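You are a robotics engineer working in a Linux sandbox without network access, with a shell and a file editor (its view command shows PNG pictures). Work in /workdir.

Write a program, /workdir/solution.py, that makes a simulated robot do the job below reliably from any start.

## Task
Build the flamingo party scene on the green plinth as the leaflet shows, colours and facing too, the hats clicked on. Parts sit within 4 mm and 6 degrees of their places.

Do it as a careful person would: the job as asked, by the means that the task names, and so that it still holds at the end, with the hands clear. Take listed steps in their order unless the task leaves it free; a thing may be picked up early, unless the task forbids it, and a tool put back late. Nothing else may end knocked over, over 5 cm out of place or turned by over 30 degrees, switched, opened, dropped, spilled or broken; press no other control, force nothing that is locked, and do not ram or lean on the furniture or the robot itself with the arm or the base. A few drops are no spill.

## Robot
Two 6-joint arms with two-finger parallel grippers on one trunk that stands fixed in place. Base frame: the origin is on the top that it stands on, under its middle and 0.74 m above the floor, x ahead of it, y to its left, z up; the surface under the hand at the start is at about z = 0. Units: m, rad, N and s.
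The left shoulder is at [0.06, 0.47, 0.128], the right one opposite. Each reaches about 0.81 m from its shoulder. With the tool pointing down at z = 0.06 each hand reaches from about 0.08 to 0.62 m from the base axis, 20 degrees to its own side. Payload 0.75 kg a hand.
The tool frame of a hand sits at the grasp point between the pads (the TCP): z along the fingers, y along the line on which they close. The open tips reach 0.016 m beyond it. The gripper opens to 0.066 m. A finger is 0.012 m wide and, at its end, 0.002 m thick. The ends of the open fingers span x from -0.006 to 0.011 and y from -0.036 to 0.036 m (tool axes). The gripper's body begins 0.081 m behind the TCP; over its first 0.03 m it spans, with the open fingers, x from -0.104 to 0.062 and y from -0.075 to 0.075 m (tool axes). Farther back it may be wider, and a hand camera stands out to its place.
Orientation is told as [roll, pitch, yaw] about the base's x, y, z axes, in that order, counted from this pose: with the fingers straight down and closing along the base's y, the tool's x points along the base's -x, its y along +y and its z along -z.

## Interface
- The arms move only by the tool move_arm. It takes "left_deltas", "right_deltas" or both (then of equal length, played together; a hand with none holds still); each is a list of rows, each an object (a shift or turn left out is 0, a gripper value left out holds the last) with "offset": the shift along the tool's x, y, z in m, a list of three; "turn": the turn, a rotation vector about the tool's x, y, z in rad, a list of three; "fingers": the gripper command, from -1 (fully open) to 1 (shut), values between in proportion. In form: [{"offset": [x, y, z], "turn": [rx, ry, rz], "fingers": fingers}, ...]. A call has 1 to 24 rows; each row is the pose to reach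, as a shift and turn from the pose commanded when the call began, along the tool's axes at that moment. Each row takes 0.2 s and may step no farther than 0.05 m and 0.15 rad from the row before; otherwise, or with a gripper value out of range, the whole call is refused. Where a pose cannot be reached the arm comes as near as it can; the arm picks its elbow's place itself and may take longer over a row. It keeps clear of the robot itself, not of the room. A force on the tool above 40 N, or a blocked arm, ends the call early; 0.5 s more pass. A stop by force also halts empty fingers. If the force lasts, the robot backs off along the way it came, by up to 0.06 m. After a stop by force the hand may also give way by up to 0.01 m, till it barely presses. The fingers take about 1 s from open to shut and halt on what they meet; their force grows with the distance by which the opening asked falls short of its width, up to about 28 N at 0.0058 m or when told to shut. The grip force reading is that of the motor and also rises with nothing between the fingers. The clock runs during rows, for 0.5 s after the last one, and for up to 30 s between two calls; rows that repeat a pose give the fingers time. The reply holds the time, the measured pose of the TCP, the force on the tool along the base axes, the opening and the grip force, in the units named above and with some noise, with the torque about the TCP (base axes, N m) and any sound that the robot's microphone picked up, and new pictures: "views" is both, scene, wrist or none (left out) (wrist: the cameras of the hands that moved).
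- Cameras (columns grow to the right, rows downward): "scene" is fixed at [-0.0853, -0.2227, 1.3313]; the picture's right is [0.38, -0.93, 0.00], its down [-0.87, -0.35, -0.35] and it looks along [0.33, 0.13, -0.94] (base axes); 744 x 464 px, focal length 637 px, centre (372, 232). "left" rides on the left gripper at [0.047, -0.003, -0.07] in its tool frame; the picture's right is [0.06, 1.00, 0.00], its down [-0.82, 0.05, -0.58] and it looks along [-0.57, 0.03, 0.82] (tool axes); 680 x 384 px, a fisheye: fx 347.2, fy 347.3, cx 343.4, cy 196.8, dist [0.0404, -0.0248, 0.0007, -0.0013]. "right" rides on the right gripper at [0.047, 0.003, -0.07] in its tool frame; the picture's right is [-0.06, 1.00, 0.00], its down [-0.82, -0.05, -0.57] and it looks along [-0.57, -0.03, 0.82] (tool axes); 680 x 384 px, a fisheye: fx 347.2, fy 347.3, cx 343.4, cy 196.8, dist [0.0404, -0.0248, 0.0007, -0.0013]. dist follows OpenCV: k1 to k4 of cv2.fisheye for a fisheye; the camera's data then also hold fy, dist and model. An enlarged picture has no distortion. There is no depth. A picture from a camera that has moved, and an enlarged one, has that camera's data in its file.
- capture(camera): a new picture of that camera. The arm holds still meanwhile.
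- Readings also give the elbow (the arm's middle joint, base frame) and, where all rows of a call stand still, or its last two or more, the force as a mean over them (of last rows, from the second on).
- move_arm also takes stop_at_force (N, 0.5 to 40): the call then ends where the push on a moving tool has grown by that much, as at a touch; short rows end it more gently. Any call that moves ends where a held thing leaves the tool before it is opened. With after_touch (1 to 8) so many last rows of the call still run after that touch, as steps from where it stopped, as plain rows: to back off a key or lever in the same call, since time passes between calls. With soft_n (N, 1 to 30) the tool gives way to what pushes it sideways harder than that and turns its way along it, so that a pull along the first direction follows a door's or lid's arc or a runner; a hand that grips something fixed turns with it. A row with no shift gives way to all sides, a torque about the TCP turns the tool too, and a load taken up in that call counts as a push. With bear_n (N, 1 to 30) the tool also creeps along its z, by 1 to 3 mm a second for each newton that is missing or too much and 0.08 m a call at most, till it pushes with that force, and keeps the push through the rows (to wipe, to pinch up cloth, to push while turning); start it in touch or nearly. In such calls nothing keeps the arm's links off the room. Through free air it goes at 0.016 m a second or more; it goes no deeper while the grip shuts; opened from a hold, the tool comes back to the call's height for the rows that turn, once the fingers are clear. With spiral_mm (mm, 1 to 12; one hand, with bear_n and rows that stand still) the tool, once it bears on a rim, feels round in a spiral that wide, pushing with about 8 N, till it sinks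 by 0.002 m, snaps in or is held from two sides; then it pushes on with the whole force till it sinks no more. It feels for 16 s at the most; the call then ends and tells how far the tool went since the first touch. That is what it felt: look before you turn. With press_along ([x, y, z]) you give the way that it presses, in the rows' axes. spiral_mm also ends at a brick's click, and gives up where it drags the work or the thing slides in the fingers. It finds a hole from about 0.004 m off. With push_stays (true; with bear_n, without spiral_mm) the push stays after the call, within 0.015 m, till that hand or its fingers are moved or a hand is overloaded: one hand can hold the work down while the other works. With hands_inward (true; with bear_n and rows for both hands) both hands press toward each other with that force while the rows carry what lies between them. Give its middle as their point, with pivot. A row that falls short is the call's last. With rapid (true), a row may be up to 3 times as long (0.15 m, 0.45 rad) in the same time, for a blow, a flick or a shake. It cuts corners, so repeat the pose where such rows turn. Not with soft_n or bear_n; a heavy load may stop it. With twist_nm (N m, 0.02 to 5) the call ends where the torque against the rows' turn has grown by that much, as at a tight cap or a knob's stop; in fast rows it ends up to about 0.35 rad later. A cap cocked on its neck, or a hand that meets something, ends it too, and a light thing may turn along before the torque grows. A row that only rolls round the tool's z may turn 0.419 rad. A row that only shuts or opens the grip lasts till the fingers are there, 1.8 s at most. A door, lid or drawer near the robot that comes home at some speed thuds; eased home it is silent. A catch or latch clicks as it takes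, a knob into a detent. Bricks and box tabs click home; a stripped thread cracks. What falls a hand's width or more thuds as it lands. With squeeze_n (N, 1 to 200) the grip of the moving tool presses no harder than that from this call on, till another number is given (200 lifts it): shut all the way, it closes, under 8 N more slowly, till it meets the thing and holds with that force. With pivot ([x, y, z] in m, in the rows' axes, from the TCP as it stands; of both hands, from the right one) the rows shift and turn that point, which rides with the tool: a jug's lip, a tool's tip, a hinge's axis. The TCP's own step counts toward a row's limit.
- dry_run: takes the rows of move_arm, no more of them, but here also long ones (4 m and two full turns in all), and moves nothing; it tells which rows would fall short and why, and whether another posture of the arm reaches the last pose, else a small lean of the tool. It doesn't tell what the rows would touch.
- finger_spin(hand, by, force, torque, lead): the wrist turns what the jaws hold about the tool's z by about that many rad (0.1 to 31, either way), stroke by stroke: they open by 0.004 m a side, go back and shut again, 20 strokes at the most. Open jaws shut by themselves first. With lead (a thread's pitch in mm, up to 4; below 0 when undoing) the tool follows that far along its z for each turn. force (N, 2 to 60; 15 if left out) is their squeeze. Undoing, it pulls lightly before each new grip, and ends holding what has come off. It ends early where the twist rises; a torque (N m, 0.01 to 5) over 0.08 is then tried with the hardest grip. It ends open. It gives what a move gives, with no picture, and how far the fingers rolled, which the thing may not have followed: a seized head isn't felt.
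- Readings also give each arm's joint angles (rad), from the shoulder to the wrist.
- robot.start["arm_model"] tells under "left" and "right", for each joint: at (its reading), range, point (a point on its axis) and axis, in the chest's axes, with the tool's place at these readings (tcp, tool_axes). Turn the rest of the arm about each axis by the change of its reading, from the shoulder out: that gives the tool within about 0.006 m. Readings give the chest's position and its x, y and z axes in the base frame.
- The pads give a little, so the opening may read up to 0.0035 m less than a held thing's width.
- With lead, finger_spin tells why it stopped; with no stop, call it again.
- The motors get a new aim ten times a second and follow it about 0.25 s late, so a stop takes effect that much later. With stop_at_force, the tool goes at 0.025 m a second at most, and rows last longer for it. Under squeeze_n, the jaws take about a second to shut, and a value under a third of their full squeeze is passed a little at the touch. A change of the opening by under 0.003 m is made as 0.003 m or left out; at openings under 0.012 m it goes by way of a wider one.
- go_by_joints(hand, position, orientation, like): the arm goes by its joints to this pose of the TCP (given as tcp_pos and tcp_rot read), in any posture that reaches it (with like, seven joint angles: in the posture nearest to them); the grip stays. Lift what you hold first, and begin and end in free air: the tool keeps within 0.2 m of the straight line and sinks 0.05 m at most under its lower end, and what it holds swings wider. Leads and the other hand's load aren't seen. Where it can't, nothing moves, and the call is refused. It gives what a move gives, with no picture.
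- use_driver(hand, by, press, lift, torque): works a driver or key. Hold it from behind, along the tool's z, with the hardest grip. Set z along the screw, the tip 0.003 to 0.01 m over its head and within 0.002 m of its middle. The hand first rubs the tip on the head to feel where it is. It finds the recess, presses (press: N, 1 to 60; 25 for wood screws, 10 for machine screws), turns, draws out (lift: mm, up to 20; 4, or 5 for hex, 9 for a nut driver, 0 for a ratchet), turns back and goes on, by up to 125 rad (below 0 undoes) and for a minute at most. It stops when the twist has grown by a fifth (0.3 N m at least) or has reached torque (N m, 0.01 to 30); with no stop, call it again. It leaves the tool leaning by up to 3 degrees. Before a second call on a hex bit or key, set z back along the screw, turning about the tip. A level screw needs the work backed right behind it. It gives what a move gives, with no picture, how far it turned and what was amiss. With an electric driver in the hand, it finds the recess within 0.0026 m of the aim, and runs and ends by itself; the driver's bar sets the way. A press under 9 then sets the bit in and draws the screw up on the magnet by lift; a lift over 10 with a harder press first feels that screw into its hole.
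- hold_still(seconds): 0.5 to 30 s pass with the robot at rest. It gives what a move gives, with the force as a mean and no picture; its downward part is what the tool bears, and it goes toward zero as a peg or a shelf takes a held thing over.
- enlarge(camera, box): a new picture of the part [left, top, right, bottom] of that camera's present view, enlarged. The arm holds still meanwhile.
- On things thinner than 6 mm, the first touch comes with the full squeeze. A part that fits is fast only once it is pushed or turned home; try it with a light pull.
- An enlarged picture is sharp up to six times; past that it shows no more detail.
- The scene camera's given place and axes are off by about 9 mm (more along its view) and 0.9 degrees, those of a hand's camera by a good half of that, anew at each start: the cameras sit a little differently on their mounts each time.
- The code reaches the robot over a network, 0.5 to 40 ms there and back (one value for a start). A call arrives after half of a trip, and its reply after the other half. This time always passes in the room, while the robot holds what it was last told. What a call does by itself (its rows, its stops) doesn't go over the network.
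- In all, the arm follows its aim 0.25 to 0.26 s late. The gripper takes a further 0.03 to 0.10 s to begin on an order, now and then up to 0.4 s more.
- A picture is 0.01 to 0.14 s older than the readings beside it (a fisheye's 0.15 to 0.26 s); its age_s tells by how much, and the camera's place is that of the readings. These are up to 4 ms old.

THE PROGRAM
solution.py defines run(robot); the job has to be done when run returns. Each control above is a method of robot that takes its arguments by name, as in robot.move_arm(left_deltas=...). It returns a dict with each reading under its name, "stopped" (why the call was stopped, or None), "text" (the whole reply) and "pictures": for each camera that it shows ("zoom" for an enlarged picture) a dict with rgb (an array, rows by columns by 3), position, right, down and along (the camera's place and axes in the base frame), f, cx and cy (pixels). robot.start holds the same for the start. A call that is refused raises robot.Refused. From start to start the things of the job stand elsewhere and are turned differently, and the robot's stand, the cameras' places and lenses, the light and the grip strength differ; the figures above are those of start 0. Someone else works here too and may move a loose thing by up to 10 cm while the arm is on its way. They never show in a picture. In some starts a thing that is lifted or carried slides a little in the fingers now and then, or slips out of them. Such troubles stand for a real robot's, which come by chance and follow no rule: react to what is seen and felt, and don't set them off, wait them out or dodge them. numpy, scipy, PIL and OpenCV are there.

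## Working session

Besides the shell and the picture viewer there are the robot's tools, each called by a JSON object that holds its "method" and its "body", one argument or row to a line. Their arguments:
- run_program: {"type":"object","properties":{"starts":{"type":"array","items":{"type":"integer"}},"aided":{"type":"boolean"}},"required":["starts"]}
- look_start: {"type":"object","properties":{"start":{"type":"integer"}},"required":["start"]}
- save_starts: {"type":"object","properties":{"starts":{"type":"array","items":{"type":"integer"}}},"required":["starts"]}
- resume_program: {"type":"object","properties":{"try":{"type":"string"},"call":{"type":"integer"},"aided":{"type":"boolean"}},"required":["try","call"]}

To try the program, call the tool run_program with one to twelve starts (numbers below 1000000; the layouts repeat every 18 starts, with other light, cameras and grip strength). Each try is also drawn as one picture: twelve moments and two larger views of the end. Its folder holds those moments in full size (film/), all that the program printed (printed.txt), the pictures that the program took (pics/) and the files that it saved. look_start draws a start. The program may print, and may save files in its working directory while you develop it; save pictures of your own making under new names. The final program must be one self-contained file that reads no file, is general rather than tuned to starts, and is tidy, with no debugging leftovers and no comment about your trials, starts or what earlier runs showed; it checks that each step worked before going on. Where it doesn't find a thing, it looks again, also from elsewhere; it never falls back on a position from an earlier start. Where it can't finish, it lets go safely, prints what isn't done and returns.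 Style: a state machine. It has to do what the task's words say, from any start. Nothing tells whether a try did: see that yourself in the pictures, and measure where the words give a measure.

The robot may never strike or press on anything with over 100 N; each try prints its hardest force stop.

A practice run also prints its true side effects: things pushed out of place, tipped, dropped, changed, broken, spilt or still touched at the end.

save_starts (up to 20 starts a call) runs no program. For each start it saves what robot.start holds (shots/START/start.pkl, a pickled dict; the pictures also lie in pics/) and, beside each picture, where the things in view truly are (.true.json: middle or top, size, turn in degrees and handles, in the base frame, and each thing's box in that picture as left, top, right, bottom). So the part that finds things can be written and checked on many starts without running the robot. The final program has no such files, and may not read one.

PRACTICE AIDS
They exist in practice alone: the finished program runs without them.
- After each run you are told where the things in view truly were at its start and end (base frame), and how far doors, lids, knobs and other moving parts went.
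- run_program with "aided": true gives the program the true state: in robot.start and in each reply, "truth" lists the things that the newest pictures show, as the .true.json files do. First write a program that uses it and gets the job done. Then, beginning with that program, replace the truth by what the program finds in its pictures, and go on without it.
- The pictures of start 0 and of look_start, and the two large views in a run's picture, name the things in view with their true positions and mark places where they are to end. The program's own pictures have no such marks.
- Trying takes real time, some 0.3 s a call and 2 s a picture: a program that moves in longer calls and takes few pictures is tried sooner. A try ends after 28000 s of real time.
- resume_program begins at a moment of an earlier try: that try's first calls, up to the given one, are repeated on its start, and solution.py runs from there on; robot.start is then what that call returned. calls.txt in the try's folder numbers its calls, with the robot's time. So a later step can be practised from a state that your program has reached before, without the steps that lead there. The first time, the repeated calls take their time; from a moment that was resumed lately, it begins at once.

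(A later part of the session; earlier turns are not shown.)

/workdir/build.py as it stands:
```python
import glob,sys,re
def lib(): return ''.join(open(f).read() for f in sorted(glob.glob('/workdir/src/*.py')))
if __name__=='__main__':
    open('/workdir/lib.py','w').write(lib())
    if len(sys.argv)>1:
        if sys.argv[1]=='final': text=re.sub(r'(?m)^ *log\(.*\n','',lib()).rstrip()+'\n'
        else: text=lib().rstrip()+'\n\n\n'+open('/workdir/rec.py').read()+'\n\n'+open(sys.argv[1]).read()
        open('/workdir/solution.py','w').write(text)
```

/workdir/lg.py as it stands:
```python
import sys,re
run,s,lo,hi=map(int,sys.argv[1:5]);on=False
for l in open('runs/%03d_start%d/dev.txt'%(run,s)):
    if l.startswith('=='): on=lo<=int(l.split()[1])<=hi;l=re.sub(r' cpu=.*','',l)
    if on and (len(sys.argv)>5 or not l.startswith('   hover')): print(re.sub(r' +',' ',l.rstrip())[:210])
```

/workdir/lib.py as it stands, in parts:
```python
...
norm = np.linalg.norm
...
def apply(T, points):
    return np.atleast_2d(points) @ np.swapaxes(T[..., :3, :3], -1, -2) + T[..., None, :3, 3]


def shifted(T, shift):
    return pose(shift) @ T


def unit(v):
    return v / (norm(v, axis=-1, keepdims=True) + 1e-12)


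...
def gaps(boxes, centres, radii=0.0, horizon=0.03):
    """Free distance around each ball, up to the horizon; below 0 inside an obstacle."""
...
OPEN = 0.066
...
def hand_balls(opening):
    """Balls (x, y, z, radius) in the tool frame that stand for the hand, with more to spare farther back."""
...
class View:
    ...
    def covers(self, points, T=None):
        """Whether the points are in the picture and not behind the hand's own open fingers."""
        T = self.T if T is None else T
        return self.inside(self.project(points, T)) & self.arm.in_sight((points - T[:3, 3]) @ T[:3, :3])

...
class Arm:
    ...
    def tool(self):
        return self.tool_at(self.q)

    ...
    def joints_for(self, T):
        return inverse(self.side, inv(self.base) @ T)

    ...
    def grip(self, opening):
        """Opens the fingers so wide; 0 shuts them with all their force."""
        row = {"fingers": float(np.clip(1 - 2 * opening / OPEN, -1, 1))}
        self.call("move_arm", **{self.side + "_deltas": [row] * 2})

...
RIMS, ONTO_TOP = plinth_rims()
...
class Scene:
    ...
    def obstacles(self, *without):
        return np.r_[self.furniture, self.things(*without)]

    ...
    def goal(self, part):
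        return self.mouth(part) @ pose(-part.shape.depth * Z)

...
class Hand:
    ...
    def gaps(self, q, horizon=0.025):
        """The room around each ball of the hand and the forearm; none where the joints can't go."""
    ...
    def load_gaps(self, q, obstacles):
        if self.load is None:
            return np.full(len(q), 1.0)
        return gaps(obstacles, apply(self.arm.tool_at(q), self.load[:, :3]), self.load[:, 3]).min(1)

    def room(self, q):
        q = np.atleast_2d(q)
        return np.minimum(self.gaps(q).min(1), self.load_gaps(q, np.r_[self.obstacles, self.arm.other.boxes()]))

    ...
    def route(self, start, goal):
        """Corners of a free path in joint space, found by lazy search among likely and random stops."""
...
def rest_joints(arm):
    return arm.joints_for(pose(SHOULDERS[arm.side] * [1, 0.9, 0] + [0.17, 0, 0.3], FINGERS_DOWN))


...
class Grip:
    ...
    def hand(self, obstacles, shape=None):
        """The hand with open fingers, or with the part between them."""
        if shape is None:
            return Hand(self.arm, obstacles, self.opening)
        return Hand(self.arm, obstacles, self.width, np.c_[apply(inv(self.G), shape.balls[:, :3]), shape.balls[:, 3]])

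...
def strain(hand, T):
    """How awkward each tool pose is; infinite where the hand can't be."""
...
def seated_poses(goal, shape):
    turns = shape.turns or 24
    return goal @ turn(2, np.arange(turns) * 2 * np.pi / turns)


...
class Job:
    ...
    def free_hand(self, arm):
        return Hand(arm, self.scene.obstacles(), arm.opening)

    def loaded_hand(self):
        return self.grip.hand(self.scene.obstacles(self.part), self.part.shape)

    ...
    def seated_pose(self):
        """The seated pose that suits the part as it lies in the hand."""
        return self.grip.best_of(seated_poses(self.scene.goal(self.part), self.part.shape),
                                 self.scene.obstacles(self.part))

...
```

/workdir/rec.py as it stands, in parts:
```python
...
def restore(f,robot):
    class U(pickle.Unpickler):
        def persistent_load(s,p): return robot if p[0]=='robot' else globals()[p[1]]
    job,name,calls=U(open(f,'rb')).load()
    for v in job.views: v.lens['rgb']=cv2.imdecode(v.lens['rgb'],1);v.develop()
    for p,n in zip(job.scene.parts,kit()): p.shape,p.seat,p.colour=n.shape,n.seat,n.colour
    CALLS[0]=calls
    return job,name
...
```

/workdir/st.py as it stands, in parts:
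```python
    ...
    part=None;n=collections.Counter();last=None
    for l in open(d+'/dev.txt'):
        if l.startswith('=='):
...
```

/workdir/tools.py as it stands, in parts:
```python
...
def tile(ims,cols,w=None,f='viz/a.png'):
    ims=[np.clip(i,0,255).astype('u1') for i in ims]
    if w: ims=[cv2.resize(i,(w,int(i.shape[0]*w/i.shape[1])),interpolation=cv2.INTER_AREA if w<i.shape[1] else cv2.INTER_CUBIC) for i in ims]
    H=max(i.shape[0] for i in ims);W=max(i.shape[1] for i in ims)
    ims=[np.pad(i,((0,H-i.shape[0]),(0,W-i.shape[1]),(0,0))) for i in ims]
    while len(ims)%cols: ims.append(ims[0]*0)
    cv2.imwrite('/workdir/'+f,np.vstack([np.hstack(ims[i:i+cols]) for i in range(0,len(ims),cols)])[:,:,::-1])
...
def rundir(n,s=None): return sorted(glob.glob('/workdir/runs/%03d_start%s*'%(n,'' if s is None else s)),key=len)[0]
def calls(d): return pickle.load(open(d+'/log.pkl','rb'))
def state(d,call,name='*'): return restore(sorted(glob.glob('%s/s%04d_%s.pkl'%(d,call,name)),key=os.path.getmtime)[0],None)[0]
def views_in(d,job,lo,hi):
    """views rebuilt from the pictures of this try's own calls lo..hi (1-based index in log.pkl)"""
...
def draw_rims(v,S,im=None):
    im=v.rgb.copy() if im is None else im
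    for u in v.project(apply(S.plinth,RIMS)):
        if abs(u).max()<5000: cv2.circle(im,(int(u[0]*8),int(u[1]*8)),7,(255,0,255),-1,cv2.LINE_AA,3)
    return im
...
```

```bash
cd /workdir && export OMP_NUM_THREADS=1 OPENBLAS_NUM_THREADS=1; python3 lg.py 24 1 450 470 | head -8; cat > t1.py <<'E'
from tools import *
def why(hand,T,rise):
    for direction in (Z,-T[:3,2],unit(Z-T[:3,2])):
        distances=np.arange(0,.22,.008)[:,None]
        shifts=np.minimum(distances,rise)*Z+np.maximum(distances-rise,0)*direction
        q=hand.arm.joints_for(shifted(T,shifts))
        g=hand.gaps(q)
        print('  hand',np.round(1000*g.min(1)[:14]).astype(int),'ball',g.argmin(1)[:3],'load',np.round(1000*hand.load_gaps(q,hand.obstacles)[:10]).astype(int),'dq',np.abs(np.diff(q,axis=0)).max(1)[:8].max().round(2))
    print('  q',q[0]-hand.arm.offsets,len(hand_balls(OPEN)))
for s,c in ((1,283),(5,607),(2,460),(1,826),(0,649)):
    job=state(rundir(24,s),c,'carry');p=job.part
    seats=seated_poses(job.scene.goal(p),p.shape)
    print(s,p,job.grip.arm.side,strain(job.grip.hand(job.scene.obstacles(p)),seats@job.grip.G))
    T=job.seated_pose();why(job.loaded_hand(),shifted(T@job.grip.G,(p.shape.depth+.012)*Z),.008)
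E
python3 t1.py
```

```text
1 pink short balloon right [1.28 1.28 1.48  inf  inf  inf 1.28 1.3  1.5  3.11  inf  inf  inf  inf  inf  inf  inf  inf  inf  inf  inf  inf 1.85 1.38]
  hand [15 15 15 15 15 15 15 15 15 15 15 15 15 15] ball [90 90 90] load [12 20 28 30 30 30 30 30 30 30] dq 0.02
  hand [ 15  15   9   2  -5 -12 -18 -24 -30 -36 -41 -46 -50 -53] ball [90 90 90] load [12 20 23 25 21 14  9  7 10 15] dq 0.02
  hand [ 15  15  11   7   3  -1  -5  -9 -13 -17 -21 -25 -29 -32] ball [90 90 90] load [12 20 27 30 30 30 30 30 30 30] dq 0.02
  q [ 1.44  0.59  1.6  -1.51  1.08  2.05] 91
5 teal hat left [ inf 4.37  inf  inf  inf  inf  inf  inf  inf  inf  inf  inf  inf  inf  inf  inf  inf  inf  inf  inf  inf  inf  inf  inf]
  hand [    5     5     5     5     5     5     5 -1000 -1000 -1000 -1000 -1000 -1000 -1000] ball [94 94 94] load [12 20 28 30 30 30 30 30 30 30] dq 0.04
  hand [    5     5    -1    -7   -13 -1000 -1000 -1000 -1000 -1000 -1000 -1000 -1000 -1000] ball [94 94 94] load [12 20 22 25 30 30 30 30 30 30] dq 0.16
  hand [    5     5     1    -3    -7 -1000 -1000 -1000 -1000 -1000 -1000 -1000 -1000 -1000] ball [94 94 94] load [12 20 26 30 30 30 30 30 30 30] dq 0.12
  q [-1.49  1.12  0.57  1.41  1.68  1.46] 91
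2 teal hat left [ inf 4.75  inf  inf  inf  inf  inf  inf  inf  inf  inf  inf  inf  inf  inf  inf  inf  inf  inf  inf  inf  inf  inf  inf]
  hand [5 5 5 5 5 5 5 5 5 5 5 5 5 5] ball [94 94 94] load [12 20 28 30 30 30 30 30 30 30] dq 0.02
  hand [    5     5    -1    -8   -14   -20   -26   -32 -1000 -1000 -1000 -1000 -1000 -1000] ball [94 94 94] load [12 20 20 23 27 30 30 30 30 30] dq 0.03
  hand [    5     5     0    -4    -8   -13   -17   -22   -26   -30   -35 -1000 -1000 -1000] ball [94 94 94] load [12 20 26 30 30 30 30 30 30 30] dq 0.03
  q [-1.47  1.1   0.7   1.5   1.71 -1.86] 91
1 teal hat left [ inf 3.37  inf  inf  inf  inf  inf  inf  inf  inf  inf  inf  inf  inf  inf  inf  inf  inf  inf  inf  inf  inf  inf  inf]
  hand [   11    10 -1000 -1000 -1000 -1000 -1000 -1000 -1000 -1000 -1000 -1000 -1000 -1000] ball [22 22  0] load [12 18 17 18 20 21 21 23 27 30] dq 0.15
  hand [   11    10 -1000 -1000 -1000 -1000 -1000 -1000 -1000 -1000 -1000 -1000 -1000 -1000] ball [22 22  0] load [12 18 18 20 24 27 30 30 30 30] dq 0.15
  hand [   11    10 -1000 -1000 -1000 -1000 -1000 -1000 -1000 -1000 -1000 -1000 -1000 -1000] ball [22 22  0] load [12 18 18 18 21 21 23 25 29 30] dq 0.13
  q [-1.43  1.03  0.5   1.05  1.69  1.54] 91
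0 yellow hat left [inf inf inf inf inf inf inf inf inf inf inf inf inf inf inf inf inf inf inf inf inf inf inf inf]
  hand [-1000 -1000 -1000 -1000 -1000 -1000 -1000 -1000 -1000 -1000 -1000 -1000 -1000 -1000] ball [0 0 0] load [30 30 30 30 30 30 30 30 30 30] dq 0.02
  hand [-1000 -1000 -1000 -1000 -1000 -1000 -1000 -1000 -1000 -1000 -1000 -1000 -1000 -1000] ball [0 0 0] load [30 30 30 30 30 30 30 30 30 30] dq 0.02
  hand [-1000 -1000 -1000 -1000 -1000 -1000 -1000 -1000 -1000 -1000 -1000 -1000 -1000 -1000] ball [0 0 0] load [30 30 30 30 30 30 30 30 30 30] dq 0.02
  q [-0.85  1.4   0.2  -1.69  2.31  1.41] 91
```

```bash
cd /workdir && export OMP_NUM_THREADS=1 OPENBLAS_NUM_THREADS=1; python3 lg.py 24 6 799 856 | head -40; cat > t1.py <<'E'
from tools import *
for s,c,n,side in ((0,709,'locate',0),(6,855,'inspect',0),(2,526,'locate',1)):
    job=state(rundir(24,s),c,n);arm=job.arms[side];h=job.free_hand(arm)
    g=h.gaps(arm.q)[0];print(s,arm.reading,arm.opening,g.argmin(),1000*g.min(),1000*h.room(rest_joints(arm)),arm.tool[:3,3])
    print([h.route(arm.q,rest_joints(arm)) is not None for _ in range(3)])
    print(np.round(1000*h.room(np.linspace(arm.q,rest_joints(arm),20))))
E
python3 t1.py
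```

```text
== 799 choose pink tall balloon t=1466
== 799 locate beige backdrop t=1466
found beige backdrop 1.179 [471.46 190.78 95.32] [-0.02 0. 1. ]
== 806 plan beige backdrop t=1482
grip left [ -0. -8.36 130.04] [-0. -0.64 -0.77] 11.0 1.824 False
== 806 approach beige backdrop t=1482
approach 0.707 0.739 [-1. -1.79 3.37]
== 809 grasp beige backdrop t=1486
grasp error [ 0.09 -1.01 0.01 5.74 5.04 10.39]
width 0.003 31.1
== 812 carry beige backdrop t=1492
== 814 measure beige backdrop t=1499
in hand [ -0.78 -0.26 -0.61 -3.65 -5.22 -11.91] 0.879 [0.13 0.16 0.15 1.45 0.93 0.91] plinth [-0.62 -0.04 -2.77]
== 819 insert beige backdrop t=1512
 touch [ 0.1 0.07 -1.79] [ 0.63 -0.76 4.29] [0.8, 0.3, 8.6]
 touch [ 0.35 0.12 -0.12] [ 0.72 -0.52 4.01] [-1.4, 1.6, 6.9]
!! SETBACK the beige backdrop did not find its way in
== 848 recover beige backdrop t=1559
== 849 carry beige backdrop t=1563
!! SETBACK there is no room to bring the beige backdrop down
== 849 recover beige backdrop t=1563
== 850 carry beige backdrop t=1564
!! SETBACK there is no room to bring the beige backdrop down
== 850 recover beige backdrop t=1564
== 851 carry beige backdrop t=1566
!! SETBACK there is no room to bring the beige backdrop down
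== 851 recover beige backdrop t=1566
== 852 carry beige backdrop t=1567
!! SETBACK there is no room to bring the beige backdrop down
== 852 recover beige backdrop t=1567
== 855 choose beige backdrop t=1570
== 855 inspect None t=1570
!! SETBACK the left arm found no free path
Traceback (most recent call last):
 File "solution.py", line 2000, in main
 try: state=step(job,state,robot)
 ~~~~^^^^^^^^^^^^^^^^^
 File "solution.py", line 1986, in step
 return state()
 File "solution.py", line 1941, in inspect
0 [-1.45  0.81  0.41  1.03  1.61  1.91] 0.0231 0 -1000.0 [25.] [ 0.31 -0.06  0.29]
[False, False, False]
[-1000.    -6.     8.    25.    25.    25.    25.    25.    25.    25.    25.    25.    25.    25.    25.    25.    25.    25.    25.    25.]
6 [-0.93  0.64  0.45 -0.38  1.49  0.56] 0.011 80 -3.3866576850414276 [25.] [ 0.36 -0.04  0.32]
[False, False, False]
[ -3. -10.  -6.   8.  25.  25.  25.  25.  25.  25.  25.  25.  25.  25.  25.  25.  25.  25.  25.  25.]
2 [ 0.87  0.7   0.97  0.8   1.28 -1.34] 0.0278 79 11.447327211499214 [25.] [0.33 0.07 0.16]
[False, False, False]
[ 11. -18. -16.  -4.  -2.   3.  19.  25.  25.  25.  25.  25.  25.  25.  25.  25.  25.  25.  25.  25.]
```

```bash
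cd /workdir && export OMP_NUM_THREADS=1 OPENBLAS_NUM_THREADS=1; ls runs/024_start1 | grep -v '^s0\|^s1' ; cat runs/024_start1/printed.txt | cut -c1-200 | head; cat > t1.py <<'E'
from tools import *
for s in range(8):
    d=rundir(24,s);j0=state(d,69,'choose');out=[]
    seen=set()
    for f in sorted(glob.glob(d+'/s0*_plan.pkl')):
        j=restore(f,None)[0];k=j.scene.parts.index(j.part)
        if k in seen: continue
        seen.add(k);p0=j0.scene.parts[k]
        if p0.T is not None and norm(p0.heart-j.part.heart)>.004: out.append('%s %.0f'%(j.part,1000*norm(p0.heart-j.part.heart)))
    sl=[]
    for l in open(d+'/dev.txt'):
        if l.startswith('=='): w=l.split()
        if l.startswith('in hand'):
            v=np.array(l.split('[')[1].split(']')[0].split(),float)
            if norm(v[:3])>3.2 or norm(v[3:5])>70: sl.append('%s %s:%s'%(w[1],w[4][:5],np.round(v[:5]).astype(int)))
    print(s,out,'\n     ',' '.join(sl).replace('  ',' ').replace('  ',' '))
E
python3 t1.py
```

```text
calls.txt
dev.txt
film
film.png
log.pkl
pics
printed.txt
solution.py
undone ['pink short balloon', 'yellow hat', 'teal hat'] setbacks 14.6
0 [] 
      527 hat:[ 0 0 8 7 -32] 669 hat:[ 1 -3 0 10 -14]
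1 ['purple tall balloon 5', 'orange tall balloon 5'] 
      81 prese:[-1 -3 0 -4 0] 205 bunch:[ 1 -3 -5 -64 -3] 482 flami:[ 0 -1 -4 -15 8] 514 flami:[ 2 3 -8 47 1] 594 hat:[ 0 0 11 8 -8] 961 tall:[-2 -3 0 7 10] 990 backd:[ 2 1 -4 -1 -5]
2 ['purple tall balloon 5', 'orange tall balloon 6', 'pale backdrop 5'] 
      346 short:[ 3 0 -2 -14 2] 511 tall:[ 5 0 -1 18 -22] 541 tall:[ 3 0 -1 4 -8] 567 tall:[ -3 -2 -2 -17 42] 598 backd:[ 0 -2 6 -5 2]
3 ['orange tall balloon 7'] 
      237 bunch:[ 0 -4 -1 -33 3] 257 bunch:[ 0 1 -4 15 2] 563 hat:[ 1 0 13 -8 -49] 697 hat:[ 1 -4 1 3 65]
4 ['purple tall balloon 5', 'yellow tall balloon 4', 'orange tall balloon 5'] 
      450 flami:[ 0 3 -1 16 10] 625 hat:[ 0 0 4 -20 -50] 721 tall:[ 2 1 -4 2 10] 805 tall:[ -3 -2 -2 -20 41]
5 ['purple tall balloon 5', 'orange tall balloon 6'] 
      178 bunch:[ 1 -1 -6 -29 -1] 713 tall:[ -3 -2 -1 -12 56]
6 ['purple tall balloon 4', 'orange tall balloon 5'] 
      250 short:[ 12 -4 3 -70 -201] 342 short:[ 2 -2 -1 -7 14] 628 hat:[ 0 0 -1 -42 63] 671 hat:[ 2 -1 3 -33 154] 682 hat:[ -3 0 1 70 367] 785 tall:[ -4 -3 -1 -14 53]
7 ['orange tall balloon 4'] 
      81 prese:[ 0 -3 -1 5 4] 178 bunch:[ 0 -1 -7 -28 6] 377 short:[ 2 -1 -2 5 16] 683 tall:[ -3 -2 -2 -14 50] 713 backd:[ 0 -1 6 -13 0]
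```

```bash
cd /workdir && export OMP_NUM_THREADS=1 OPENBLAS_NUM_THREADS=1; cat > t1.py <<'E'
from tools import *
for s in range(8):
    d=rundir(24,s);j0=state(d,69,'choose');j1=restore(sorted(glob.glob(d+'/s*.pkl'))[-1],None)[0]
    f=lambda T:'%s %.1f'%(np.round(1000*T[:2,3]),np.degrees(np.arctan2(T[1,0],T[0,0])))
    L=calls(d)
    print(s,'plinth',f(j0.scene.plinth),'->',f(j1.scene.plinth),'backdrop',f(j0.scene.parts[-1].T),'racks',np.round(1000*j0.scene.racks[:,:2]).ravel(),'chest',[o['chest position'] for n,k,o,t in L if 'chest position' in o][0],[o['chest position'] for n,k,o,t in L if 'chest position' in o][-1],[o['chest axes'][0] for n,k,o,t in L if 'chest position' in o][-1])
E
python3 t1.py
```

```text
0 plinth [310. -45.] 0.4 -> [309. -46.] 0.4 backdrop [474. 192.] 0.5 racks [ 404. -285.  389.  191.] chest [-0.0001, -0.0, 0.1283] [-0.0001, -0.0, 0.1283] [1.0, 0.0, 0.0]
1 plinth [316. -45.] 0.2 -> [314. -45.] 0.2 backdrop [481. 191.] 0.2 racks [ 409. -285.  395.  191.] chest [-0.0002, -0.0001, 0.1279] [-0.0002, -0.0001, 0.1279] [1.0, 0.0, 0.0]
2 plinth [313. -40.] 0.7 -> [311. -41.] 0.5 backdrop [475. 197.] 0.6 racks [ 408. -280.  390.  196.] chest [-0.0003, -0.0001, 0.1277] [-0.0003, -0.0001, 0.1277] [1.0, 0.0, 0.0]
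3 plinth [318. -45.] -0.3 -> [317. -44.] -0.8 backdrop [485. 190.] -0.3 racks [ 409. -285.  400.  190.] chest [0.0001, 0.0, 0.128] [0.0001, 0.0, 0.128] [1.0, 0.0, 0.0]
4 plinth [313. -45.] 0.1 -> [312. -46.] -0.6 backdrop [478. 190.] 0.2 racks [ 404. -285.  392.  190.] chest [-0.0001, 0.0001, 0.1279] [-0.0001, 0.0001, 0.1279] [1.0, 0.0, 0.0]
5 plinth [310. -44.] 0.4 -> [310. -44.] 0.3 backdrop [474. 192.] 0.4 racks [ 404. -284.  390.  191.] chest [0.0001, -0.0, 0.128] [0.0001, -0.0, 0.128] [1.0, 0.0, 0.0]
6 plinth [308. -45.] 0.2 -> [308. -44.] -0.7 backdrop [473. 190.] 0.1 racks [ 401. -285.  392.  190.] chest [-0.0, -0.0, 0.1279] [-0.0, -0.0, 0.1279] [1.0, 0.0, 0.0]
7 plinth [311. -47.] -0.1 -> [310. -46.] -0.0 backdrop [477. 188.] -0.0 racks [ 402. -288.  392.  189.] chest [0.0001, 0.0001, 0.128] [0.0001, 0.0001, 0.128] [1.0, 0.0, 0.0]
```

View /workdir/runs/024_start4/film.png

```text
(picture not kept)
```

```bash
cd /workdir && export OMP_NUM_THREADS=1 OPENBLAS_NUM_THREADS=1; cat > t1.py <<'E'
from tools import *
ims=[]
for s in (4,7,5):
    d=rundir(24,s);job=restore(sorted(glob.glob(d+'/s*.pkl'))[-1],None)[0];n=len(calls(d))
    V=views_in(d,job,n-70,n);S=job.scene
    V=[v for v in V if v.covers(apply(S.plinth,RIMS)).mean()>.6]
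    print(s,len(V))
    for v in (V[0],V[-1]): ims.append(draw_rims(v,S)[::-1,::-1])
tile(ims,2)
E
python3 t1.py; ls runs/024_start4/film
```

```text
4 12
7 14
5 12
00_0s.png
01_49s.png
02_114s.png
03_186s.png
04_294s.png
05_411s.png
06_637s.png
07_837s.png
08_1034s.png
09_1276s.png
10_1496s.png
11_1814s.png
```

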